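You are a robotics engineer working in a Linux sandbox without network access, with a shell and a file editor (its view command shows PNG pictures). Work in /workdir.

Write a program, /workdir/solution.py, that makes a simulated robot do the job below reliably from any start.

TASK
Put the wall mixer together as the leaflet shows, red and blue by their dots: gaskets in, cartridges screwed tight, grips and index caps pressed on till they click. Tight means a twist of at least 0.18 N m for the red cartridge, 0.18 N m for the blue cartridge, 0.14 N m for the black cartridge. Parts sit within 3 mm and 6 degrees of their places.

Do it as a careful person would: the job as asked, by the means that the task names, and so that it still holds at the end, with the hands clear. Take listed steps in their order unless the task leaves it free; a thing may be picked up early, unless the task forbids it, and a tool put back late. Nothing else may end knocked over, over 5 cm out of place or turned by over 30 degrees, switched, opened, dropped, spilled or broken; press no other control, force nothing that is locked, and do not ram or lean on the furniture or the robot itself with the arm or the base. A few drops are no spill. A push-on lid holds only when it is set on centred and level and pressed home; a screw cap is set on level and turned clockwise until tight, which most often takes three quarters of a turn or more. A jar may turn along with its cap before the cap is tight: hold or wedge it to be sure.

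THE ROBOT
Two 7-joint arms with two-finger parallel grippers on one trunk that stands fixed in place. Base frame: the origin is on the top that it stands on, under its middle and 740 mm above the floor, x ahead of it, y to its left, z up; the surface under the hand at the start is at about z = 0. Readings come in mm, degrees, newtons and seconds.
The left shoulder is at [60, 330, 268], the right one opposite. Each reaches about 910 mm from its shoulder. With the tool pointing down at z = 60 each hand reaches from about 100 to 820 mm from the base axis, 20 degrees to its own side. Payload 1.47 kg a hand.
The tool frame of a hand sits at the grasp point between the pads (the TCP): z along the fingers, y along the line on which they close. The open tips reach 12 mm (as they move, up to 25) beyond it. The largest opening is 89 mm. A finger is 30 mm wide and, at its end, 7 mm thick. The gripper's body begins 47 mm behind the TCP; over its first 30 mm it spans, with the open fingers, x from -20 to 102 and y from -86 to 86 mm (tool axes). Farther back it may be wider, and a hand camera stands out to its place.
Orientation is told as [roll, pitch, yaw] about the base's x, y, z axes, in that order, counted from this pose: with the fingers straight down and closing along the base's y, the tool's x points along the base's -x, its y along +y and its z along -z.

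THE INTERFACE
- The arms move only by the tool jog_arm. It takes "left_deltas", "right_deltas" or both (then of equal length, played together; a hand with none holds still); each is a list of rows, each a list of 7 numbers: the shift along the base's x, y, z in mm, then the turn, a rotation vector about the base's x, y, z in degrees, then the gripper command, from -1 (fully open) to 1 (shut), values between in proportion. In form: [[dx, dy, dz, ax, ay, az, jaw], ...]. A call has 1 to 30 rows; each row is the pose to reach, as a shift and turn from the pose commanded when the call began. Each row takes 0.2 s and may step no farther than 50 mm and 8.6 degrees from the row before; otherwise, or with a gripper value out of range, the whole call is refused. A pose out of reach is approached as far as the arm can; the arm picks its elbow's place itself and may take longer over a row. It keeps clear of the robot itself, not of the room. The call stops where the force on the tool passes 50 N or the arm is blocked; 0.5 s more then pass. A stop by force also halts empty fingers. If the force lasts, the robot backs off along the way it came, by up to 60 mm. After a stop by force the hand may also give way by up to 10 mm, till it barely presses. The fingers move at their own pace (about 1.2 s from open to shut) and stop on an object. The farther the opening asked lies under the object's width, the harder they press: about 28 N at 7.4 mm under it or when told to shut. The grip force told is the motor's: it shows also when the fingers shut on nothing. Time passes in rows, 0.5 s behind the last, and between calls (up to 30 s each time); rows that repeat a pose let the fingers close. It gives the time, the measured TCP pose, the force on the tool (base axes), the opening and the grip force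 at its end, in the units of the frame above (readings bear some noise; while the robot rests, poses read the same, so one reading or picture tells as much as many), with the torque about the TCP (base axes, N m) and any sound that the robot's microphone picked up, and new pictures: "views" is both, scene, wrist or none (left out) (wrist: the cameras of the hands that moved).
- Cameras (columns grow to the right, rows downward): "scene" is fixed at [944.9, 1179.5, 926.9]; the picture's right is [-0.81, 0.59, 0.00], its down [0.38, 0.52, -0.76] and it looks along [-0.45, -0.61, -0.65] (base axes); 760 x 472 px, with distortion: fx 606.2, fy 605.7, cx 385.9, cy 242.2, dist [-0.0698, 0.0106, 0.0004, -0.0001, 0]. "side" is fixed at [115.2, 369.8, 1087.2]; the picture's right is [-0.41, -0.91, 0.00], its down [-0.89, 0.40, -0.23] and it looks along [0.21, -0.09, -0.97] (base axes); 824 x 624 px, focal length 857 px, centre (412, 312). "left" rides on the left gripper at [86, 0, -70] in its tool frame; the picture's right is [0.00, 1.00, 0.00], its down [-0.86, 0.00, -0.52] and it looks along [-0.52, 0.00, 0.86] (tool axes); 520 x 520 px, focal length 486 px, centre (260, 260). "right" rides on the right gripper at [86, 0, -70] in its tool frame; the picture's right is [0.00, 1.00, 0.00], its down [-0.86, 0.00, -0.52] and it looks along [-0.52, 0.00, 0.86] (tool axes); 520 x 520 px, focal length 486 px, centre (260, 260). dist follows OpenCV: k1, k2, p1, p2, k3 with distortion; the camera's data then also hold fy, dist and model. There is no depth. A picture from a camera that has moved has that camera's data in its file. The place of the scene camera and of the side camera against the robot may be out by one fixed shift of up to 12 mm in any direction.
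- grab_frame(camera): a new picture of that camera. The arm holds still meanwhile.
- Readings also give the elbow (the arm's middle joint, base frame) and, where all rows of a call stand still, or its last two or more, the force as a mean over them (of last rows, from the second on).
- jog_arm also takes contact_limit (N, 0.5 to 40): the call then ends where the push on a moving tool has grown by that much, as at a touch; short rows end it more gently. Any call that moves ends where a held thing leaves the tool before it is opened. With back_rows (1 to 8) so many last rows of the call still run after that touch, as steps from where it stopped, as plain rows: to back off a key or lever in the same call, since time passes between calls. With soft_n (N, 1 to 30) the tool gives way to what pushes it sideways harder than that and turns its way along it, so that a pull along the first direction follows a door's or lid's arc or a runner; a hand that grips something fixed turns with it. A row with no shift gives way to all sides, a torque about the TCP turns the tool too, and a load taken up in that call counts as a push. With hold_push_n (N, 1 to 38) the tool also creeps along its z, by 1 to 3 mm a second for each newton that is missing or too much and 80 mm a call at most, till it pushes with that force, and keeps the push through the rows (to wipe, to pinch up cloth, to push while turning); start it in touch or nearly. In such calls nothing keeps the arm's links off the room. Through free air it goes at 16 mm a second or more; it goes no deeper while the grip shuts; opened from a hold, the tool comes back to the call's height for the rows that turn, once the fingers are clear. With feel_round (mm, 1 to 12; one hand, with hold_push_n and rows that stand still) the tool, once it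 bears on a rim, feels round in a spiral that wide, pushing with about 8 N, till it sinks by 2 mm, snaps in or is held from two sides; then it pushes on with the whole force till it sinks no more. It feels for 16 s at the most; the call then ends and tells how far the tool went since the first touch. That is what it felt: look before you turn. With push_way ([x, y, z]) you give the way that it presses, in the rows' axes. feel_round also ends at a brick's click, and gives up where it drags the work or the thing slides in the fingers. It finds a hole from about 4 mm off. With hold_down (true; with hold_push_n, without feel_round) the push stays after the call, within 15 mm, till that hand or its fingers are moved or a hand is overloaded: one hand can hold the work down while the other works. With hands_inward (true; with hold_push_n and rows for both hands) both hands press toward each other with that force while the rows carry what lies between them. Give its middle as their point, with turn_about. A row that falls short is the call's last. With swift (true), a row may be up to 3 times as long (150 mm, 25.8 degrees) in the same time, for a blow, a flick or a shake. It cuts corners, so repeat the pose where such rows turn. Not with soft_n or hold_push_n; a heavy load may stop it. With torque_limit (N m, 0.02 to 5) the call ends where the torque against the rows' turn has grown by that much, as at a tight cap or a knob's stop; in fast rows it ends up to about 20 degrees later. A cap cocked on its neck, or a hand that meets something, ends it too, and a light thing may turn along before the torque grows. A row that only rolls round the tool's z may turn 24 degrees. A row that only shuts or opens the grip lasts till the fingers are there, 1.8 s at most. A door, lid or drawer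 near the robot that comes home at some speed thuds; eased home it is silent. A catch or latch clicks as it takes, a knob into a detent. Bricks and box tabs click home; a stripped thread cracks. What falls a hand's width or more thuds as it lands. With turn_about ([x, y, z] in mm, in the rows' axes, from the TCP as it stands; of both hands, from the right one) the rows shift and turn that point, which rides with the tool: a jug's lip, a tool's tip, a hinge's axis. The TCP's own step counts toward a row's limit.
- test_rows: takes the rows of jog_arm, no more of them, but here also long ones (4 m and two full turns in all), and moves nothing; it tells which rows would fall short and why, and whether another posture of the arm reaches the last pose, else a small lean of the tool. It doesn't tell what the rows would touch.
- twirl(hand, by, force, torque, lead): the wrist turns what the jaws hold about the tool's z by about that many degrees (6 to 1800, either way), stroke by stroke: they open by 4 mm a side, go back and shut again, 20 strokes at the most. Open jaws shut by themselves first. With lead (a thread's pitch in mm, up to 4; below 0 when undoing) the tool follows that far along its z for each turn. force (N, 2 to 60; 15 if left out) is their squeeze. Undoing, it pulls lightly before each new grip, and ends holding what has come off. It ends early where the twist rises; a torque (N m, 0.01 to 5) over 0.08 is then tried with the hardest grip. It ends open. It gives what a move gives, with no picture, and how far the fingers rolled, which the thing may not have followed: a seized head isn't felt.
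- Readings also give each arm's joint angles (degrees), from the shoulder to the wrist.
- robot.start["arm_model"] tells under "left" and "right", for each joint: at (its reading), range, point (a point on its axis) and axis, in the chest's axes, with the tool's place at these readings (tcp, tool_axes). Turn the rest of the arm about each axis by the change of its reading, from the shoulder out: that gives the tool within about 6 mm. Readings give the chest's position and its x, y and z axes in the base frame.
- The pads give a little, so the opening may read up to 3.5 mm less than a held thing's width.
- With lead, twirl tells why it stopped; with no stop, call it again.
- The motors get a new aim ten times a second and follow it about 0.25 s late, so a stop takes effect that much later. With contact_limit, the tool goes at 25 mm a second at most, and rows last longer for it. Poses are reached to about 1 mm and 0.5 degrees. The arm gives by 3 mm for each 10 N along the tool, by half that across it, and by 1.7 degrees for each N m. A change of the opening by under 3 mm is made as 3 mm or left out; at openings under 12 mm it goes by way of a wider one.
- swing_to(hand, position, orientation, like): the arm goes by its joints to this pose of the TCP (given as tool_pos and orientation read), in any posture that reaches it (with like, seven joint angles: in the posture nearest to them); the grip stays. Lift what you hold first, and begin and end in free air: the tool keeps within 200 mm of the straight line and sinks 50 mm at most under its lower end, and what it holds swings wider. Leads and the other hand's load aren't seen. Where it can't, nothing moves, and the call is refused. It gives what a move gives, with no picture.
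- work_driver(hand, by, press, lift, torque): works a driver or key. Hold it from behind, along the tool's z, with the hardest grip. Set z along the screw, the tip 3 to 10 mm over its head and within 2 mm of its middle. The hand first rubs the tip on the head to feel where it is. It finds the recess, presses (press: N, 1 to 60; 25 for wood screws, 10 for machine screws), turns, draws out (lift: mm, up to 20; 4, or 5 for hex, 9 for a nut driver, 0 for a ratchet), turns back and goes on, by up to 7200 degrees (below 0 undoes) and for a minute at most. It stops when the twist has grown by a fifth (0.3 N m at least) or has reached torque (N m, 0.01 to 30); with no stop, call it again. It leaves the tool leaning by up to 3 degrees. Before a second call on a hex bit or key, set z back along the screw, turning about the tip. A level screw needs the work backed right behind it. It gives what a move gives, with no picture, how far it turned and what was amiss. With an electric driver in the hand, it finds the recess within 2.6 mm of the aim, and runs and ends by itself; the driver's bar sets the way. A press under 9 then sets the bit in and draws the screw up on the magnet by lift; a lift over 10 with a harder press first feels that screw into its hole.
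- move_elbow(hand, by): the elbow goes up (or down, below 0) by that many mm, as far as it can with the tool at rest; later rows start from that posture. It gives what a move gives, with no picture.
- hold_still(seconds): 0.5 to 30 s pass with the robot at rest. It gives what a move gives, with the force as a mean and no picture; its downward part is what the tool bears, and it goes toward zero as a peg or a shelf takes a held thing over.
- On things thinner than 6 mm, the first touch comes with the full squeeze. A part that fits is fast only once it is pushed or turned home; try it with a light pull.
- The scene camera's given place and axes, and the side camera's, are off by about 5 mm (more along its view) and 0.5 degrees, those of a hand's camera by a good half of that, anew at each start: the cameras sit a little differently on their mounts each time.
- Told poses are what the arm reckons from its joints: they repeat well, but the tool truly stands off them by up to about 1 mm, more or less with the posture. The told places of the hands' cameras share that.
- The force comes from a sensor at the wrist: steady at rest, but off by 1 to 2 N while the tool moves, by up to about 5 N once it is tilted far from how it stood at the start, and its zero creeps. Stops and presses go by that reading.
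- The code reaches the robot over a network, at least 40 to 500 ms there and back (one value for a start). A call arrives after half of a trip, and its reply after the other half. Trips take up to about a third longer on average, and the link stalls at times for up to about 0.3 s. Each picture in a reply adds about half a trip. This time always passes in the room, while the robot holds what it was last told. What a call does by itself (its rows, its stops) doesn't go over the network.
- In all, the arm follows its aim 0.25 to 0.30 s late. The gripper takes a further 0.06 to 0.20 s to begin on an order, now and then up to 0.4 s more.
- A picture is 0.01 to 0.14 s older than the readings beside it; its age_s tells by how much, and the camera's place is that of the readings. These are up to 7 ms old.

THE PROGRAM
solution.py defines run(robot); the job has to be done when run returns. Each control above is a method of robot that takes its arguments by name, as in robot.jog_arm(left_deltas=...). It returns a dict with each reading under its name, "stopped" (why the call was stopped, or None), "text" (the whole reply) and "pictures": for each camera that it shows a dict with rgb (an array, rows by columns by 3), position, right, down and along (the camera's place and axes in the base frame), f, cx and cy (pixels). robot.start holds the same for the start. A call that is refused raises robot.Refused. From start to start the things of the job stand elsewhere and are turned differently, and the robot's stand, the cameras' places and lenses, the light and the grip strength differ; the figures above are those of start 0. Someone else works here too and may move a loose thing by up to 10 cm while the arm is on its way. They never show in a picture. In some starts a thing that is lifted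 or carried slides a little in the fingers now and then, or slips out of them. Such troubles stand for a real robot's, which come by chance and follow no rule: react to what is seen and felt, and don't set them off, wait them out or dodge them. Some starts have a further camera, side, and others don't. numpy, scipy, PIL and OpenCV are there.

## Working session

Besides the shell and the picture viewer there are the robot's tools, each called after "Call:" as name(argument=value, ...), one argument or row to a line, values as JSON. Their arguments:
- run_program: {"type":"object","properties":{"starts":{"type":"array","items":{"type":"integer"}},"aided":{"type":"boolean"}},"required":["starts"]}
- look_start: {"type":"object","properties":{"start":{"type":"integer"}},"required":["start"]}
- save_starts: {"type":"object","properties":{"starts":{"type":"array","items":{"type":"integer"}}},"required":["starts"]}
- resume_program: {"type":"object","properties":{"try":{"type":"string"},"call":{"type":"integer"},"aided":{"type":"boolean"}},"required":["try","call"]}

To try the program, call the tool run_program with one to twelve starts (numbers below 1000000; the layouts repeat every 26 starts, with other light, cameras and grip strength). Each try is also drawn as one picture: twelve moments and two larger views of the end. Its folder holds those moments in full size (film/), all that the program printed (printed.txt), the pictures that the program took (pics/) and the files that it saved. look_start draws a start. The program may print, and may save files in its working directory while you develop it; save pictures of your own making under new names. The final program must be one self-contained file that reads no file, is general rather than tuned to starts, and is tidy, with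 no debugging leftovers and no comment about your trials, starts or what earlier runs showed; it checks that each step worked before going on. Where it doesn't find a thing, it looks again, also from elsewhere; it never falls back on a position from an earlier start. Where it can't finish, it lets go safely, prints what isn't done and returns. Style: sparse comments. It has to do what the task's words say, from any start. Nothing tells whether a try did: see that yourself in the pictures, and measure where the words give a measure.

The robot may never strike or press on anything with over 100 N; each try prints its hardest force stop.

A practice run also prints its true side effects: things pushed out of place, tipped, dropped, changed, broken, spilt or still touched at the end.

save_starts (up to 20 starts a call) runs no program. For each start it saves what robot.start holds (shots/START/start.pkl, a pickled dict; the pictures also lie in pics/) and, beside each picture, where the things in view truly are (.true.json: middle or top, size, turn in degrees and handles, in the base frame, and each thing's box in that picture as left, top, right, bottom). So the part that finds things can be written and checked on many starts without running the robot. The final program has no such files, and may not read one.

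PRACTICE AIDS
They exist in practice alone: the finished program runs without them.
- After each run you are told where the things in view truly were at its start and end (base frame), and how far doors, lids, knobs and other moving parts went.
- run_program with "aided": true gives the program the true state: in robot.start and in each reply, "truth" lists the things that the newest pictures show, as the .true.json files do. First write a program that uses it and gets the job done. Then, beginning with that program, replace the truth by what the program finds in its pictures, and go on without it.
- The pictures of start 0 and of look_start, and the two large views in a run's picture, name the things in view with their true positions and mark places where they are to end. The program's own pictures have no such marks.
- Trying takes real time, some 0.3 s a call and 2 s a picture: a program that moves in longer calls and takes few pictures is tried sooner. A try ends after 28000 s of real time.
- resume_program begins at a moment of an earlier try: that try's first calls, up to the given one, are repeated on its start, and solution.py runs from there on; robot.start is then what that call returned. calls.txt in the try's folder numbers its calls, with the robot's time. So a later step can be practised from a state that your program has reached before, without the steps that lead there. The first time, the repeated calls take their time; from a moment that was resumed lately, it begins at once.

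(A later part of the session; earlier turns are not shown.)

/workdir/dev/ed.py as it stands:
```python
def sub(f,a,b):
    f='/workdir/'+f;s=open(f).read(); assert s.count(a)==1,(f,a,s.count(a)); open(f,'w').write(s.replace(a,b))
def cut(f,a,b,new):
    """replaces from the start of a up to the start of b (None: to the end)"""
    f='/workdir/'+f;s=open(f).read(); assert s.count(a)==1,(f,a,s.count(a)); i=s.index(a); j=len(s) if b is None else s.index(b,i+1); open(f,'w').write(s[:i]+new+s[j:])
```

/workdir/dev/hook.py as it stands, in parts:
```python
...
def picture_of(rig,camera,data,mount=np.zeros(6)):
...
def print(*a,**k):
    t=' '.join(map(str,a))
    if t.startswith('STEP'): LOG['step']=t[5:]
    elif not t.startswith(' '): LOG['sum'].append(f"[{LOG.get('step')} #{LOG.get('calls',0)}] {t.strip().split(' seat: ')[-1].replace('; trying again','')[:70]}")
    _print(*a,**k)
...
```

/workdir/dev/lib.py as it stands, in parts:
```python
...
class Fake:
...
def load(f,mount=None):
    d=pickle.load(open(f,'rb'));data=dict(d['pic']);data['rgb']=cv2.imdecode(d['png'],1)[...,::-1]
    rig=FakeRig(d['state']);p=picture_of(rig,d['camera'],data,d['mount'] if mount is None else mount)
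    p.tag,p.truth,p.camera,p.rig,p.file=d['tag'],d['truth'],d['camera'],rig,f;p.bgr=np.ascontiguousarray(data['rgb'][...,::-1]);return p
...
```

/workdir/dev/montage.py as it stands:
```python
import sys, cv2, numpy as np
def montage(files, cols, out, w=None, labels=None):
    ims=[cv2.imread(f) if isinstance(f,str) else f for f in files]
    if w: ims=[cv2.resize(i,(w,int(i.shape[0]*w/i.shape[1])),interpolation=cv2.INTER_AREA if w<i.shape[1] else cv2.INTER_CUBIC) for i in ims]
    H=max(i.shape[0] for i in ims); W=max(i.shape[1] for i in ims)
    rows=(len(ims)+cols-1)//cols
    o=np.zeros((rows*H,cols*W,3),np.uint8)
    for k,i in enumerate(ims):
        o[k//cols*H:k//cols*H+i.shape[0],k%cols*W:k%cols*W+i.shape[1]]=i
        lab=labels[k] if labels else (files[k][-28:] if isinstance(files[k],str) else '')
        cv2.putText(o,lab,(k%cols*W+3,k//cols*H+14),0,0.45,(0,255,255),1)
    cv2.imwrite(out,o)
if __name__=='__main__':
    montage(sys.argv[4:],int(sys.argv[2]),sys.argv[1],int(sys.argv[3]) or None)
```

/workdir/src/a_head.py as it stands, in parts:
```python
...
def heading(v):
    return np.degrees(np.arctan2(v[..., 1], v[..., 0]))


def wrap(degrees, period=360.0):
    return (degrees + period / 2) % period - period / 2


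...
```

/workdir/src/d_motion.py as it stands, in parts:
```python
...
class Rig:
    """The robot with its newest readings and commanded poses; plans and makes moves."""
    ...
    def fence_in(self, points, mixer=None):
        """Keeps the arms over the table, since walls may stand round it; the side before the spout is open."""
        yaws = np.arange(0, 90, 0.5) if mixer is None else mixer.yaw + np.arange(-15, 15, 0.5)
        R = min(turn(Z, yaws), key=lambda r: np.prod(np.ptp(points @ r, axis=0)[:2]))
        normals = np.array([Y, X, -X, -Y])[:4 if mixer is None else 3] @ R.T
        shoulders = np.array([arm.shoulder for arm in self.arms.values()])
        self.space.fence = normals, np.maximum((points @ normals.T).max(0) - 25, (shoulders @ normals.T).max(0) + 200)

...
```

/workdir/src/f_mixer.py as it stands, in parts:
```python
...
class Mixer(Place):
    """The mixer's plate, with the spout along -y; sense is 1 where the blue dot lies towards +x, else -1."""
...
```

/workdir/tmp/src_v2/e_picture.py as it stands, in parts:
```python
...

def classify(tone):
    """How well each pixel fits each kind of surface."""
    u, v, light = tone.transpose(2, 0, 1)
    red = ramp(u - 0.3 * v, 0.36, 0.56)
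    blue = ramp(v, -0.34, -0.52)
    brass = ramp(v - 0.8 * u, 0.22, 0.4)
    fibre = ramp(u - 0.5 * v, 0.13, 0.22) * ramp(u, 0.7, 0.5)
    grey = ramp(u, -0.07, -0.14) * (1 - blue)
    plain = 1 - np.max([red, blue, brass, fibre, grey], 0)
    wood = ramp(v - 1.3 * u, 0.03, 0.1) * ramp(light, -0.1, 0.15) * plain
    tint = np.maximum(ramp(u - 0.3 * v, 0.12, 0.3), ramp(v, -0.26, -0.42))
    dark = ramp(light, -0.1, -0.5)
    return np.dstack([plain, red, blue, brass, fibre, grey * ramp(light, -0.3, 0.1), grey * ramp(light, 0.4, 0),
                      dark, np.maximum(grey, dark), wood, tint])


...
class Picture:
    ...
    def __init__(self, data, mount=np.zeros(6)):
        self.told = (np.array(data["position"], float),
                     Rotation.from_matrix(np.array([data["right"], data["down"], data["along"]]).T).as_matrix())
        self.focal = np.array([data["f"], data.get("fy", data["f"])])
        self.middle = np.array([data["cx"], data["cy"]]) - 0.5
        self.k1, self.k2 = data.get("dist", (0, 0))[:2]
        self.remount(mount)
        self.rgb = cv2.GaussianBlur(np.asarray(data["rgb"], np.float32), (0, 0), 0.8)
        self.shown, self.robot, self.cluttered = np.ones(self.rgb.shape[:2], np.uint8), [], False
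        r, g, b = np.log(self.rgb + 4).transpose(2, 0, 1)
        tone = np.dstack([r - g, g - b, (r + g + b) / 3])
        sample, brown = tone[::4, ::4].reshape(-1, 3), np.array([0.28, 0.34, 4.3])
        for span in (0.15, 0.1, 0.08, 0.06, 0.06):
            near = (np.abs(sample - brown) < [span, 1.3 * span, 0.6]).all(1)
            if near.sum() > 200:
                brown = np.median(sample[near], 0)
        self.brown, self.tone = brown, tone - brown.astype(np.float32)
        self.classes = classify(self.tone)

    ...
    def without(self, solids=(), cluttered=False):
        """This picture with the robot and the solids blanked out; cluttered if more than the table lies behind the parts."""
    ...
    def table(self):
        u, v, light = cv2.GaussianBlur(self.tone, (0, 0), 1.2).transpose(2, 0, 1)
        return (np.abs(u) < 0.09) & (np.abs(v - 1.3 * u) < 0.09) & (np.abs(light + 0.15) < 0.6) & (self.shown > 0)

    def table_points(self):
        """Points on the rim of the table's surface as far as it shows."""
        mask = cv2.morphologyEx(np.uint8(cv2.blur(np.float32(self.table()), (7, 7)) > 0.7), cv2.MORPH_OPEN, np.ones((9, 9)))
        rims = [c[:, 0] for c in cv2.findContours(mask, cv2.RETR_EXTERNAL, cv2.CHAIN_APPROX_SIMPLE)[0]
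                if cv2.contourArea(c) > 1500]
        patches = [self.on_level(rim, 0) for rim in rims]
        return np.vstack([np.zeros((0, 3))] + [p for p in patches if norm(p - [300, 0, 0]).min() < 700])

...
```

View /workdir/tmp/m.png

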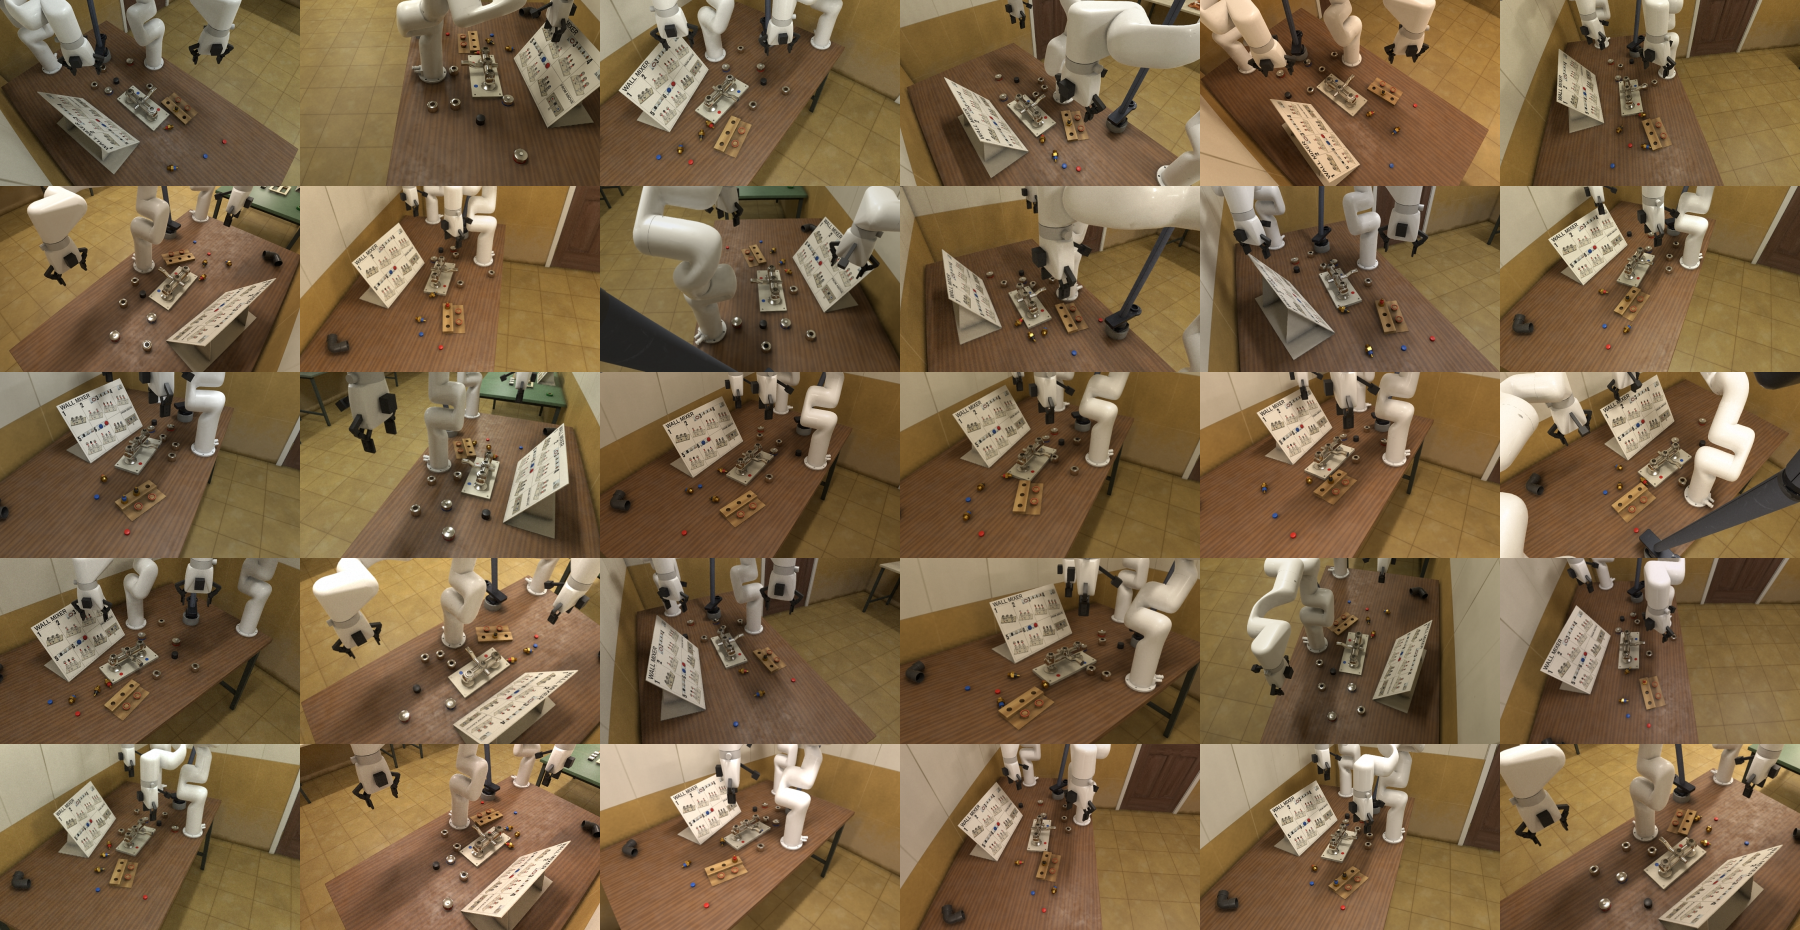

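```bash
cd /workdir && cat > dev/t_brown2.py <<'E'
from lib import *
def smp(rgb):
    rgb=cv2.GaussianBlur(np.asarray(rgb,np.float32),(0,0),0.8)[::4,::4]
    r,g,b=np.log(rgb+4).transpose(2,0,1);return np.dstack([r-g,g-b,(r+g+b)/3]).reshape(-1,3).astype(np.float16)
S={}
for n in sorted(int(x) for x in os.listdir('/workdir/shots')):
    s=Fake(n).start
    for c in ('scene','left','right'): S[f's{n}',c,0]=smp(s['pictures'][c]['rgb'])
for d in sorted(glob.glob('/workdir/runs/04[345]_start*'))+sorted(glob.glob('/workdir/runs/038_start*')):
    for i,f in enumerate(sorted(glob.glob(d+'/x_*.pkl'))[:70]):
        x=pickle.load(open(f,'rb'));S[d.split('/')[-1],x['camera'],i]=smp(cv2.imdecode(x['png'],1)[...,::-1])
pickle.dump(S,open('/workdir/tmp/smp.pkl','wb'));print(len(S))
E
time ./py dev/t_brown2.py
cat > dev/t_brown3.py <<'E'
import pickle,numpy as np,collections
np.set_printoptions(precision=2,suppress=True,linewidth=170)
S=pickle.load(open('/workdir/tmp/smp.pkl','rb'))
def old(sample):
    brown=np.array([0.28,0.34,4.3])
    for span in (0.15,0.1,0.08,0.06,0.06):
        near=(np.abs(sample-brown)<[span,1.3*span,0.6]).all(1)
        if near.sum()>200: brown=np.median(sample[near],0)
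    return brown
def new(sample):
    brown=np.array([0.28,0.34,4.3])
    for span in (0.15,0.1,0.08,0.06,0.06):
        near=sample[(np.abs(sample-brown)<[span,1.3*span,0.6]).all(1)]
        if len(near)>200:
            yellow=near[:,1]-near[:,0]
            brown=np.median(near[yellow<np.percentile(yellow,15)+0.11],0)
    return brown
R={k:(old(np.float32(s)),new(np.float32(s))) for k,s in S.items()}
G=collections.defaultdict(list)
for k,(a,b) in R.items(): G[k[:2]].append(b)
D=np.array([np.abs(a-b) for a,b in R.values()]);print(np.percentile(D,[50,90,99],axis=0)*100)
for k,(a,b) in R.items():
    m=np.median(G[k[:2]],0)
    if np.abs(a-b)[:2].max()>0.025 or abs((b[1]-b[0])-(m[1]-m[0]))>0.06 or b[1]-b[0]>0.16: print(k,a,b,m)
E
time python3 dev/t_brown3.py
```

```text
2059
[[ 0.02  0.07  0.  ]
 [ 0.24  0.88  1.56]
 [ 5.44 14.41 34.7 ]]
('s53', 'scene', 0) [0.15 0.45 4.86] [0.26 0.34 4.4 ] [0.26 0.34 4.4 ]
('s2601', 'scene', 0) [0.16 0.43 4.75] [0.26 0.33 4.3 ] [0.26 0.33 4.3 ]
('s2603', 'scene', 0) [0.31 0.41 4.17] [0.24 0.27 4.58] [0.24 0.27 4.58]
('s2609', 'scene', 0) [0.31 0.38 4.26] [0.29 0.34 4.35] [0.29 0.34 4.35]
('s2610', 'scene', 0) [0.28 0.31 4.26] [0.26 0.26 4.4 ] [0.26 0.26 4.4 ]
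('s2633', 'scene', 0) [0.19 0.4  4.67] [0.33 0.34 4.21] [0.33 0.34 4.21]
('s2653', 'scene', 0) [0.24 0.46 4.63] [0.36 0.4  4.2 ] [0.36 0.4  4.2 ]
('s2655', 'scene', 0) [0.26 0.37 4.19] [0.2  0.25 4.53] [0.2  0.25 4.53]
('s2680', 'left', 0) [0.17 0.42 4.82] [0.24 0.26 4.63] [0.24 0.26 4.63]
('s2682', 'scene', 0) [0.12 0.39 4.72] [0.23 0.27 4.41] [0.23 0.27 4.41]
('043_start27', 'right', 17) [0.27 0.42 4.4 ] [0.25 0.29 4.57] [0.28 0.33 4.33]
('043_start27', 'right', 27) [0.26 0.34 4.39] [0.27 0.31 4.31] [0.28 0.33 4.33]
('043_start27', 'right', 36) [0.3  0.38 4.14] [0.26 0.29 4.49] [0.28 0.33 4.33]
('043_start28', 'right', 30) [0.27 0.36 4.46] [0.25 0.32 4.55] [0.26 0.33 4.6 ]
('043_start29', 'right', 20) [0.33 0.35 4.48] [0.3  0.31 4.62] [0.33 0.36 4.31]
('043_start29', 'right', 21) [0.34 0.36 4.37] [0.31 0.32 4.54] [0.33 0.36 4.31]
('043_start29', 'right', 39) [0.3  0.35 4.54] [0.31 0.33 4.45] [0.33 0.36 4.31]
('043_start29', 'right', 44) [0.31 0.33 4.4 ] [0.35 0.4  4.3 ] [0.33 0.36 4.31]
('043_start29', 'right', 60) [0.28 0.29 4.46] [0.31 0.34 4.35] [0.33 0.36 4.31]
('043_start29', 'right', 63) [0.15 0.25 4.7 ] [0.36 0.42 4.28] [0.33 0.36 4.31]
('043_start29', 'right', 68) [0.29 0.29 4.45] [0.32 0.34 4.35] [0.33 0.36 4.31]
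('043_start30', 'left', 7) [0.29 0.34 4.41] [0.25 0.27 4.61] [0.28 0.31 4.29]
('043_start30', 'left', 15) [0.27 0.47 4.44] [0.27 0.3  4.54] [0.28 0.31 4.29]
('043_start30', 'left', 16) [0.27 0.46 4.45] [0.27 0.3  4.57] [0.28 0.31 4.29]
('043_start30', 'left', 23) [0.27 0.4  4.37] [0.27 0.29 4.6 ] [0.28 0.31 4.29]
('043_start30', 'left', 38) [0.32 0.42 4.14] [0.32 0.41 4.1 ] [0.28 0.31 4.29]
('043_start31', 'left', 16) [0.27 0.45 4.42] [0.26 0.29 4.47] [0.27 0.33 4.21]
('043_start31', 'left', 17) [0.27 0.47 4.4 ] [0.26 0.29 4.45] [0.27 0.33 4.21]
('043_start31', 'left', 22) [0.25 0.44 4.38] [0.25 0.28 4.46] [0.27 0.33 4.21]
('043_start31', 'left', 40) [0.31 0.4  3.93] [0.3  0.37 3.98] [0.27 0.33 4.21]
('043_start32', 'right', 12) [0.24 0.31 4.04] [0.22 0.26 4.1 ] [0.25 0.32 4.11]
('043_start32', 'right', 17) [0.21 0.36 4.4 ] [0.21 0.24 4.28] [0.25 0.32 4.11]
('043_start32', 'right', 21) [0.26 0.38 4.25] [0.26 0.35 4.23] [0.25 0.32 4.11]
('043_start32', 'right', 22) [0.26 0.38 4.2 ] [0.27 0.34 4.18] [0.25 0.32 4.11]
('043_start32', 'right', 28) [0.28 0.37 3.92] [0.25 0.31 4.02] [0.25 0.32 4.11]
('043_start32', 'right', 42) [0.28 0.37 4.  ] [0.22 0.26 4.34] [0.25 0.32 4.11]
('043_start33', 'left', 5) [0.31 0.37 4.05] [0.3  0.34 4.1 ] [0.28 0.3  4.32]
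('043_start33', 'left', 17) [0.28 0.43 4.37] [0.28 0.29 4.55] [0.28 0.3  4.32]
('043_start33', 'left', 23) [0.3  0.35 4.24] [0.24 0.24 4.51] [0.28 0.3  4.32]
('043_start33', 'left', 26) [0.28 0.36 4.31] [0.28 0.31 4.33] [0.28 0.3  4.32]
('043_start33', 'left', 31) [0.3  0.33 4.26] [0.28 0.3  4.39] [0.28 0.3  4.32]
('043_start33', 'left', 36) [0.3  0.35 4.25] [0.28 0.3  4.41] [0.28 0.3  4.32]
('043_start34', 'left', 23) [0.29 0.47 4.42] [0.3  0.36 4.47] [0.32 0.38 4.25]
('043_start34', 'left', 40) [0.31 0.38 4.14] [0.3  0.35 4.32] [0.32 0.38 4.25]
('044_start29', 'right', 18) [0.33 0.37 4.44] [0.33 0.35 4.44] [0.34 0.38 4.29]
('044_start29', 'right', 20) [0.35 0.44 4.28] [0.29 0.29 4.7 ] [0.34 0.38 4.29]
('044_start29', 'right', 21) [0.35 0.43 4.36] [0.35 0.39 4.44] [0.34 0.38 4.29]
('044_start29', 'right', 25) [0.31 0.36 4.59] [0.32 0.34 4.58] [0.34 0.38 4.29]
('044_start29', 'right', 26) [0.31 0.39 4.53] [0.31 0.34 4.5 ] [0.34 0.38 4.29]
('044_start29', 'right', 42) [0.37 0.46 3.99] [0.29 0.3  4.62] [0.34 0.38 4.29]
('044_start35', 'right', 16) [0.34 0.46 4.18] [0.34 0.43 4.17] [0.31 0.36 4.19]
('044_start35', 'right', 17) [0.34 0.45 4.06] [0.34 0.41 4.05] [0.31 0.36 4.19]
('044_start35', 'right', 18) [0.34 0.44 4.26] [0.3  0.33 4.34] [0.31 0.36 4.19]
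('044_start35', 'right', 42) [0.36 0.47 3.79] [0.28 0.31 4.36] [0.31 0.36 4.19]
('044_start35', 'right', 47) [0.32 0.39 4.03] [0.28 0.31 4.39] [0.31 0.36 4.19]
('044_start36', 'left', 16) [0.21 0.37 4.39] [0.2  0.26 4.55] [0.22 0.31 4.28]
('044_start36', 'left', 17) [0.21 0.4  4.42] [0.2  0.26 4.55] [0.22 0.31 4.28]
('044_start36', 'left', 26) [0.22 0.33 4.25] [0.2  0.28 4.38] [0.22 0.31 4.28]
('044_start37', 'left', 30) [0.34 0.45 4.21] [0.33 0.42 4.3 ] [0.32 0.4  4.39]
('044_start38', 'left', 17) [0.29 0.42 4.11] [0.29 0.29 4.33] [0.28 0.29 4.15]
('044_start38', 'left', 30) [0.34 0.42 3.75] [0.33 0.39 3.82] [0.28 0.29 4.15]
('044_start38', 'left', 33) [0.28 0.38 4.25] [0.28 0.28 4.39] [0.28 0.29 4.15]
('044_start38', 'left', 34) [0.34 0.41 3.82] [0.34 0.41 3.82] [0.28 0.29 4.15]
('044_start39', 'right', 12) [0.21 0.28 4.25] [0.2  0.24 4.29] [0.22 0.29 4.23]
('044_start39', 'right', 16) [0.22 0.45 4.27] [0.2  0.25 4.39] [0.22 0.29 4.23]
('044_start39', 'right', 17) [0.22 0.46 4.26] [0.2  0.24 4.41] [0.22 0.29 4.23]
('044_start39', 'right', 22) [0.22 0.33 4.34] [0.2  0.26 4.45] [0.22 0.29 4.23]
('044_start39', 'right', 32) [0.21 0.28 4.3 ] [0.2  0.25 4.37] [0.22 0.29 4.23]
('044_start39', 'right', 33) [0.27 0.4  3.89] [0.21 0.25 4.41] [0.22 0.29 4.23]
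('044_start39', 'right', 37) [0.27 0.38 3.86] [0.2  0.25 4.41] [0.22 0.29 4.23]
('044_start39', 'right', 46) [0.27 0.4  3.86] [0.21 0.26 4.24] [0.22 0.29 4.23]
('044_start39', 'right', 49) [0.23 0.31 4.07] [0.22 0.28 4.16] [0.22 0.29 4.23]
('044_start39', 'right', 53) [0.23 0.3  4.08] [0.21 0.27 4.27] [0.22 0.29 4.23]
('044_start40', 'left', 16) [0.34 0.4  4.54] [0.33 0.31 4.67] [0.34 0.34 4.35]
('044_start40', 'left', 17) [0.33 0.48 4.55] [0.33 0.31 4.67] [0.34 0.34 4.35]
('044_start41', 'left', 21) [0.18 0.37 4.26] [0.18 0.26 4.36] [0.19 0.28 4.18]
('044_start41', 'left', 22) [0.18 0.41 4.21] [0.18 0.27 4.29] [0.19 0.28 4.18]
('045_start26', 'scene', 0) [0.27 0.3  4.37] [0.24 0.25 4.54] [0.24 0.25 4.54]
('045_start26', 'left', 22) [0.17 0.33 4.36] [0.16 0.21 4.53] [0.18 0.24 4.28]
('045_start36', 'left', 21) [0.2  0.4  4.54] [0.19 0.24 4.6 ] [0.22 0.3  4.25]
('045_start36', 'left', 25) [0.22 0.33 4.21] [0.21 0.29 4.3 ] [0.22 0.3  4.25]
('045_start53', 'scene', 0) [0.15 0.45 4.86] [0.26 0.34 4.4 ] [0.26 0.34 4.4 ]
('045_start55', 'right', 18) [0.33 0.4  4.53] [0.33 0.37 4.52] [0.35 0.41 4.37]
('045_start55', 'right', 20) [0.36 0.47 4.43] [0.36 0.44 4.46] [0.35 0.41 4.37]
('045_start55', 'right', 21) [0.37 0.47 4.38] [0.3  0.32 4.69] [0.35 0.41 4.37]
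('045_start55', 'right', 25) [0.31 0.4  4.63] [0.31 0.36 4.63] [0.35 0.41 4.37]
('045_start55', 'right', 26) [0.31 0.4  4.56] [0.31 0.35 4.56] [0.35 0.41 4.37]
('045_start56', 'left', 7) [0.18 0.28 4.29] [0.16 0.25 4.38] [0.17 0.25 4.25]
('045_start56', 'left', 16) [0.17 0.36 4.27] [0.17 0.25 4.4 ] [0.17 0.25 4.25]
('045_start56', 'left', 21) [0.16 0.36 4.2 ] [0.16 0.24 4.46] [0.17 0.25 4.25]
('045_start56', 'left', 27) [0.2  0.34 3.93] [0.18 0.28 4.09] [0.17 0.25 4.25]
('045_start56', 'left', 30) [0.16 0.33 4.45] [0.17 0.26 4.39] [0.17 0.25 4.25]
('045_start57', 'left', 23) [0.29 0.46 4.43] [0.3  0.33 4.61] [0.31 0.36 4.3 ]
('045_start57', 'left', 39) [0.33 0.41 4.05] [0.28 0.3  4.5 ] [0.31 0.36 4.3 ]
('045_start57', 'left', 42) [0.33 0.41 3.96] [0.28 0.31 4.37] [0.31 0.36 4.3 ]
('045_start57', 'left', 49) [0.33 0.41 4.04] [0.31 0.37 4.16] [0.31 0.36 4.3 ]
('045_start58', 'right', 12) [0.24 0.28 4.28] [0.22 0.24 4.36] [0.27 0.31 4.22]
('045_start58', 'right', 19) [0.26 0.31 4.3 ] [0.25 0.28 4.38] [0.27 0.31 4.22]
('045_start58', 'right', 24) [0.28 0.38 4.21] [0.28 0.35 4.2 ] [0.27 0.31 4.22]
('045_start58', 'right', 31) [0.29 0.38 3.91] [0.27 0.33 4.13] [0.27 0.31 4.22]
('045_start58', 'right', 39) [0.3  0.41 3.82] [0.22 0.23 4.42] [0.27 0.31 4.22]
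('045_start58', 'right', 44) [0.29 0.39 3.88] [0.22 0.24 4.48] [0.27 0.31 4.22]
('038_start0', 'left', 20) [0.29 0.4  4.52] [0.29 0.35 4.52] [0.3  0.38 4.2 ]
('038_start0', 'left', 21) [0.29 0.46 4.35] [0.3  0.36 4.44] [0.3  0.38 4.2 ]
('038_start0', 'left', 32) [0.34 0.47 4.  ] [0.33 0.44 4.04] [0.3  0.38 4.2 ]
('038_start11', 'left', 20) [0.27 0.4  4.21] [0.26 0.28 4.29] [0.3  0.33 4.05]
('038_start11', 'left', 21) [0.27 0.41 4.3 ] [0.27 0.28 4.35] [0.3  0.33 4.05]
('038_start11', 'left', 29) [0.27 0.35 4.3 ] [0.25 0.26 4.37] [0.3  0.33 4.05]
('038_start12', 'left', 29) [0.33 0.45 3.97] [0.33 0.44 3.96] [0.28 0.33 4.22]
('038_start13', 'right', 17) [0.28 0.37 4.39] [0.27 0.31 4.48] [0.28 0.33 4.3 ]
('038_start13', 'right', 20) [0.28 0.48 4.39] [0.26 0.29 4.45] [0.28 0.33 4.3 ]
('038_start13', 'right', 21) [0.28 0.49 4.34] [0.26 0.28 4.44] [0.28 0.33 4.3 ]
('038_start13', 'right', 30) [0.26 0.3  4.39] [0.25 0.28 4.47] [0.28 0.33 4.3 ]
('038_start13', 'right', 35) [0.32 0.4  4.09] [0.26 0.29 4.51] [0.28 0.33 4.3 ]
('038_start14', 'left', 26) [0.29 0.35 4.26] [0.26 0.29 4.57] [0.3  0.36 4.33]
('038_start14', 'left', 30) [0.34 0.46 3.89] [0.33 0.42 3.99] [0.3  0.36 4.33]
('038_start15', 'left', 17) [0.26 0.45 4.44] [0.26 0.32 4.53] [0.26 0.32 4.32]
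('038_start15', 'left', 20) [0.26 0.45 4.38] [0.25 0.31 4.44] [0.26 0.32 4.32]
('038_start15', 'left', 21) [0.25 0.46 4.41] [0.26 0.33 4.41] [0.26 0.32 4.32]
('038_start27', 'right', 17) [0.26 0.47 4.56] [0.27 0.31 4.52] [0.28 0.33 4.36]
('038_start27', 'right', 25) [0.26 0.34 4.43] [0.26 0.31 4.36] [0.28 0.33 4.36]
('038_start4', 'left', 15) [0.34 0.44 4.52] [0.34 0.4  4.59] [0.32 0.37 4.43]
('038_start4', 'left', 16) [0.34 0.47 4.37] [0.34 0.41 4.53] [0.32 0.37 4.43]
('038_start4', 'left', 21) [0.15 0.28 4.78] [0.33 0.39 4.27] [0.32 0.37 4.43]
real	0m14.907s
user	0m12.412s
sys	0m2.262s

real	0m16.195s
user	0m16.004s
sys	0m0.292s
```

```bash
cd /workdir && PYTHONPATH=dev python3 - <<'E'
from ed import *
sub('src/e_picture.py','''        sample, brown = tone[::4, ::4].reshape(-1, 3), np.array([0.28, 0.34, 4.3])
        for span in (0.15, 0.1, 0.08, 0.06, 0.06):
            near = (np.abs(sample - brown) < [span, 1.3 * span, 0.6]).all(1)
            if near.sum() > 200:
                brown = np.median(sample[near], 0)
        self.brown, self.tone = brown, tone - brown.astype(np.float32)
''','''        self.tone = tone - table_colour(tone[::4, ::4].reshape(-1, 3))
''')
sub('src/e_picture.py','''def classify(tone):''','''def table_colour(tones):
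    """The commonest brown, leaving out the yellower ones of the floor and the block."""
    brown = np.float32([0.28, 0.34, 4.3])
    for span in (0.15, 0.1, 0.08, 0.06, 0.06):
        near = tones[(np.abs(tones - brown) < [span, 1.3 * span, 0.6]).all(1)]
        if len(near) > 200:
            yellow = near[:, 1] - near[:, 0]
            brown = np.median(near[yellow < np.percentile(yellow, 15) + 0.11], 0)
    return brown


def classify(tone):''')
E
grep -n "brown" src/*.py dev/hook.py | grep -v e_picture
cat > dev/t_fence.py <<'E'
from lib import *
ims=[];F=[]
for n in sorted(int(x) for x in os.listdir('/workdir/shots')):
    rig=Rig(Fake(n));s=picture_of(rig,'scene',rig.now['pictures']['scene']).without();rim=s.table_points()
    T=[t for f in glob.glob(f'/workdir/shots/{n}/pics/*.true.json') for t in (lambda j:j if isinstance(j,list) else j['things'])(json.load(open(f)))]
    t=next((t for t in T if 'mixer' in t['name']),None)
    if not t: print(n,'no mixer');continue
    m=Mixer(*t['centre'][:2],t['yaw'])
    rig.fence_in(rim);f0=rig.space.fence
    rig.fence_in(rim,m);N,o=rig.space.fence
    a,b=(f0[1]-f0[0]@m.p).round(),(o-N@m.p).round();F.append([a.min(),*b,heading(N[1])-m.yaw])
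    if not 430<b[0]<520 or b[1:].min()<500 or abs(wrap(F[-1][-1]))>14 or a.min()<150: print(n,'first',a,'from mixer',b,'yaw %.1f'%F[-1][-1])
    if str(n) in sys.argv[1:]:
        im=np.ascontiguousarray(rig.now['pictures']['scene']['rgb'][...,::-1]);im[s.table()]//=2;im[s.table(),1]+=80
        ims+=[im]
print(np.percentile(F,[0,10,50,90,100],axis=0))
if ims: montage(ims,3,'/workdir/tmp/m.png',560)
E
./py dev/t_fence.py
```

```text
0 first [750. 701. 768. 225.] from mixer [225. 768. 701.] yaw -5.5
1 first [960. 187. 709. 474.] from mixer [187. 474. 960.] yaw -5.5
2 first [1020.  634.  245.  474.] from mixer [ 256. 1004.  481.] yaw -15.0
3 no mixer
4 first [720. 537. 895. 169.] from mixer [169. 895. 537.] yaw 9.0
5 first [771. 761. 816. 188.] from mixer [188. 816. 761.] yaw -9.5
6 no mixer
7 first [701. 537. 960. 203.] from mixer [203. 960. 537.] yaw 11.0
8 first [780. 595. 961. 177.] from mixer [177. 961. 595.] yaw -11.0
9 no mixer
10 first [698. 453. 867. 234.] from mixer [234. 867. 453.] yaw -13.5
11 first [764. 703. 851. 170.] from mixer [170. 851. 703.] yaw 9.0
12 first [726. 602. 781. 217.] from mixer [217. 781. 602.] yaw 10.5
13 first [913. 233. 673. 522.] from mixer [233. 522. 913.] yaw 3.0
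14 first [764. 696. 923. 179.] from mixer [179. 923. 696.] yaw 2.5
15 first [759. 802. 776. 181.] from mixer [181. 776. 802.] yaw -2.0
53 first [717. 952. 420. 172.] from mixer [172. 420. 952.] yaw -6.5
2600 first [749. 803. 769. 206.] from mixer [206. 769. 803.] yaw -6.0
2601 first [956. 109. 710. 411.] from mixer [109. 411. 956.] yaw -6.0
2602 first [1012.  648.  224.  501.] from mixer [ 229. 1004.  502.] yaw -15.0
2603 no mixer
2604 first [720. 613. 895. 176.] from mixer [176. 895. 613.] yaw 9.0
2605 first [ 858.  478. 2072.  461.] from mixer [ 182. 1485.  533.] yaw -15.0
2606 no mixer
2607 first [698. 614. 960. 197.] from mixer [197. 960. 614.] yaw 10.5
2608 first [788. 662. 958. 163.] from mixer [163. 958. 662.] yaw -9.5
2609 no mixer
2610 first [701. 583. 866. 212.] from mixer [212. 866. 583.] yaw -14.0
2611 first [765. 712. 850. 191.] from mixer [191. 850. 712.] yaw 9.0
2612 first [725. 708. 781. 228.] from mixer [228. 781. 708.] yaw 10.0
2613 first [679. 909. 516. 235.] from mixer [235. 516. 909.] yaw 2.5
2614 first [766. 688. 922. 177.] from mixer [177. 922. 688.] yaw 3.0
2615 first [758. 705. 775. 175.] from mixer [175. 775. 705.] yaw -2.0
2626 first [749. 722. 768. 187.] from mixer [187. 768. 722.] yaw -5.5
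2627 first [960. 207. 709. 669.] from mixer [207. 669. 960.] yaw -5.5
2628 first [1016.  641.  221.  489.] from mixer [ 224. 1004.  496.] yaw -15.0
2629 first [922. 252. 657. 690.] from mixer [252. 690. 922.] yaw 2.0
2630 first [720. 620. 895. 179.] from mixer [179. 895. 620.] yaw 9.0
2631 first [773. 703. 815. 205.] from mixer [205. 815. 703.] yaw -9.0
2632 no mixer
2633 first [701. 479. 959. 214.] from mixer [214. 959. 479.] yaw 11.0
2634 first [778. 651. 963. 157.] from mixer [157. 963. 651.] yaw -11.5
2635 no mixer
2636 first [698. 646. 867. 214.] from mixer [214. 867. 646.] yaw -13.5
2637 first [768. 618. 849. 174.] from mixer [174. 849. 618.] yaw 10.0
2638 first [723. 763. 782. 201.] from mixer [201. 782. 763.] yaw 9.0
2639 first [917. 247. 673. 665.] from mixer [247. 665. 917.] yaw 3.5
2640 first [766. 706. 922. 182.] from mixer [182. 922. 706.] yaw 3.0
2641 first [758. 724. 776. 195.] from mixer [195. 776. 724.] yaw -2.0
2652 first [748. 723. 769. 197.] from mixer [197. 769. 723.] yaw -6.5
2653 first [960. 183. 709. 606.] from mixer [183. 606. 960.] yaw -5.5
2654 first [1016.  641.  240.  478.] from mixer [ 245. 1004.  484.] yaw -15.0
2655 no mixer
2656 first [722. 584. 895. 177.] from mixer [177. 895. 584.] yaw 9.5
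2657 first [773. 760. 815. 143.] from mixer [143. 815. 760.] yaw -9.0
2658 no mixer
2659 first [698. 568. 960. 202.] from mixer [202. 960. 568.] yaw 10.5
2660 first [778. 653. 963. 169.] from mixer [169. 963. 653.] yaw -11.5
2661 no mixer
2662 first [695. 658. 868. 192.] from mixer [192. 868. 658.] yaw -14.5
2663 first [766. 723. 849. 179.] from mixer [179. 849. 723.] yaw 9.5
2664 first [726. 647. 781. 235.] from mixer [235. 781. 647.] yaw 10.5
2665 first [913. 237. 673. 621.] from mixer [237. 621. 913.] yaw 3.0
2666 first [766. 715. 922. 194.] from mixer [194. 922. 715.] yaw 3.0
2667 first [759. 714. 776. 205.] from mixer [205. 776. 714.] yaw -2.0
2678 first [749. 762. 769. 205.] from mixer [205. 769. 762.] yaw -6.0
2679 no mixer
2680 first [1012.  648.  255.  463.] from mixer [ 261. 1004.  466.] yaw -15.0
2681 first [663. 918. 606. 258.] from mixer [258. 606. 918.] yaw 1.5
2682 first [718. 487. 896. 159.] from mixer [159. 896. 487.] yaw 8.5
2683 first [771. 744. 816. 175.] from mixer [175. 816. 744.] yaw -9.5
2684 no mixer
2685 first [701. 656. 959. 204.] from mixer [204. 959. 656.] yaw 11.0
2686 no mixer
2687 no mixer
2688 first [694. 640. 868. 199.] from mixer [199. 868. 640.] yaw -14.5
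[[ 109.   109.   411.   453.   -15. ]
 [ 169.   169.   606.   496.   -14.5]
 [ 197.   197.   850.   701.    -2. ]
 [ 240.   237.   963.   918.    10.5]
 [ 461.   261.  1485.   960.    11. ]]
```

```bash
cd /workdir && sed -i "s/if 'mixer' in t\['name'\]),None)/if 'mixer' in t['name'] and 'leaflet' not in t['name']),None)/" dev/t_fence.py && ./py dev/t_fence.py 2605 2601 2657 53 2682 2633
```

```text
0 no mixer
1 no mixer
2 no mixer
3 no mixer
4 no mixer
5 no mixer
6 no mixer
7 no mixer
8 no mixer
9 no mixer
10 no mixer
11 no mixer
12 no mixer
13 no mixer
14 no mixer
15 no mixer
53 no mixer
2600 no mixer
2601 no mixer
2602 no mixer
2603 no mixer
2604 no mixer
2605 no mixer
2606 no mixer
2607 no mixer
2608 no mixer
2609 no mixer
2610 no mixer
2611 no mixer
2612 no mixer
2613 no mixer
2614 no mixer
2615 no mixer
2626 no mixer
2627 no mixer
2628 no mixer
2629 no mixer
2630 no mixer
2631 no mixer
2632 no mixer
2633 no mixer
2634 no mixer
2635 no mixer
2636 no mixer
2637 no mixer
2638 no mixer
2639 no mixer
2640 no mixer
2641 no mixer
2652 no mixer
2653 no mixer
2654 no mixer
2655 no mixer
2656 no mixer
2657 no mixer
2658 no mixer
2659 no mixer
2660 no mixer
2661 no mixer
2662 no mixer
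2663 no mixer
2664 no mixer
2665 no mixer
2666 no mixer
2667 no mixer
2678 no mixer
2679 no mixer
2680 no mixer
2681 no mixer
2682 no mixer
2683 no mixer
2684 no mixer
2685 no mixer
2686 no mixer
2687 no mixer
2688 no mixerTraceback (most recent call last):
  File "/workdir/dev/t_fence.py", line 16, in <module>
    print(np.percentile(F,[0,10,50,90,100],axis=0))
          ~~~~~~~~~~~~~^^^^^^^^^^^^^^^^^^^^^^^^^^^
    return _quantile_unchecked(
        a, q, axis, out, overwrite_input, method, keepdims, weights)
    return _ureduce(a,
                    func=_quantile_ureduce_func,
    ...<5 lines>...
                    overwrite_input=overwrite_input,
                    method=method)
    r = func(a, **kwargs)
    result = _quantile(arr,
                       quantiles=q,
    ...<2 lines>...
                       out=out,
                       weights=wgt)
    slices_having_nans = np.isnan(arr[-1, ...])
                                  ~~~^^^^^^^^^
IndexError: index -1 is out of bounds for axis 0 with size 0
```

View /workdir/tmp/m.png

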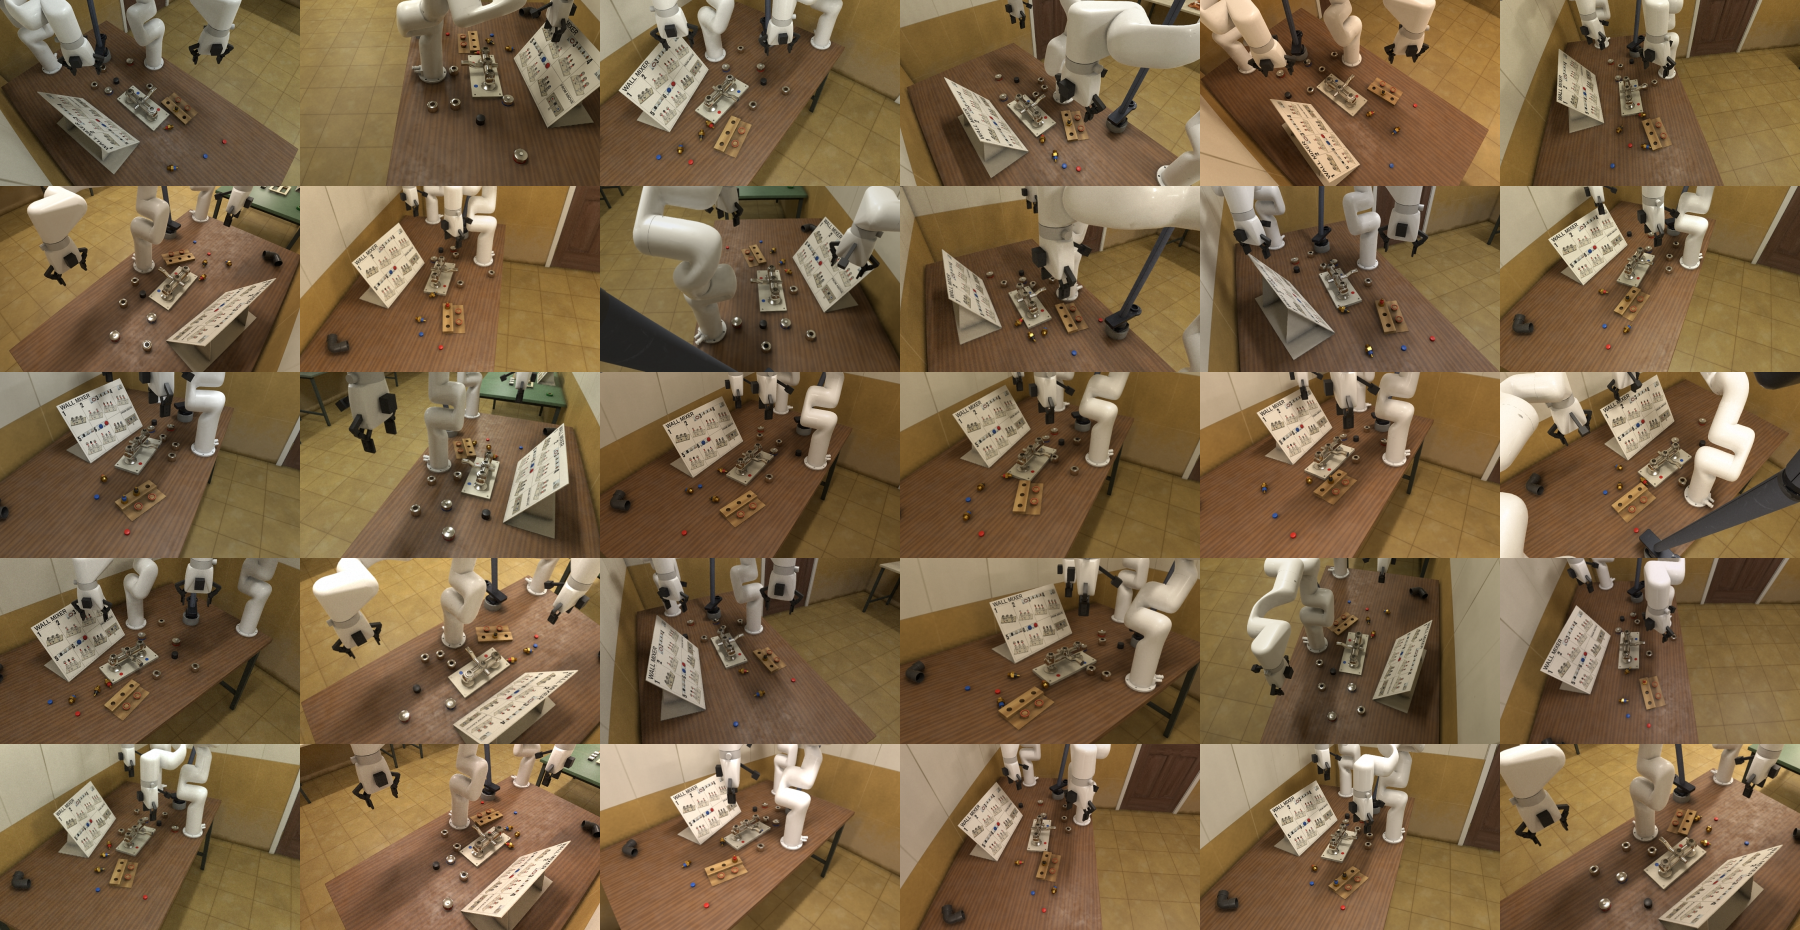

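```bash
cd /workdir && PYTHONPATH=dev python3 - <<'E'
from ed import *
cut('dev/t_fence.py',"    T=[t for","    rig.fence_in(rim);","    m=Mixer(*M[n%26])\n")
sub('dev/t_fence.py',"ims=[];F=[]\n","""ims=[];F=[];M={}
for d in sorted(glob.glob('/workdir/runs/0[34]*_start*')):
    fs=sorted(glob.glob(d+'/x_*.pkl'))
    if len(fs)>30: M[int(d.split('start')[1])%26]=pickle.load(open(fs[25],'rb'))['mixer']
""")
E
sed -n 1,14p dev/t_fence.py | tail -7; ./py dev/t_fence.py 2605 2601 2657 53 2682 2633 2>&1 | tail -30
```

```text
    m=Mixer(*M[n%26])
    rig.fence_in(rim);f0=rig.space.fence
    rig.fence_in(rim,m);N,o=rig.space.fence
    a,b=(f0[1]-f0[0]@m.p).round(),(o-N@m.p).round();F.append([a.min(),*b,heading(N[1])-m.yaw])
    if not 430<b[0]<520 or b[1:].min()<500 or abs(wrap(F[-1][-1]))>14 or a.min()<150: print(n,'first',a,'from mixer',b,'yaw %.1f'%F[-1][-1])
    if str(n) in sys.argv[1:]:
        im=np.ascontiguousarray(rig.now['pictures']['scene']['rgb'][...,::-1]);im[s.table()]//=2;im[s.table(),1]+=80
53 first [438. 878. 494. 451.] from mixer [451. 494. 878.] yaw -0.5
2601 first [880. 387. 432. 487.] from mixer [387. 487. 880.] yaw 0.0
[[ 387.   387.   487.   518.    -8.5]
 [ 431.   452.5  669.   600.    -0.5]
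 [ 434.   466.5  838.   724.     0. ]
 [ 475.5  484.   891.5  880.     0.5]
 [ 604.   501.  1532.   882.     1.5]]
```

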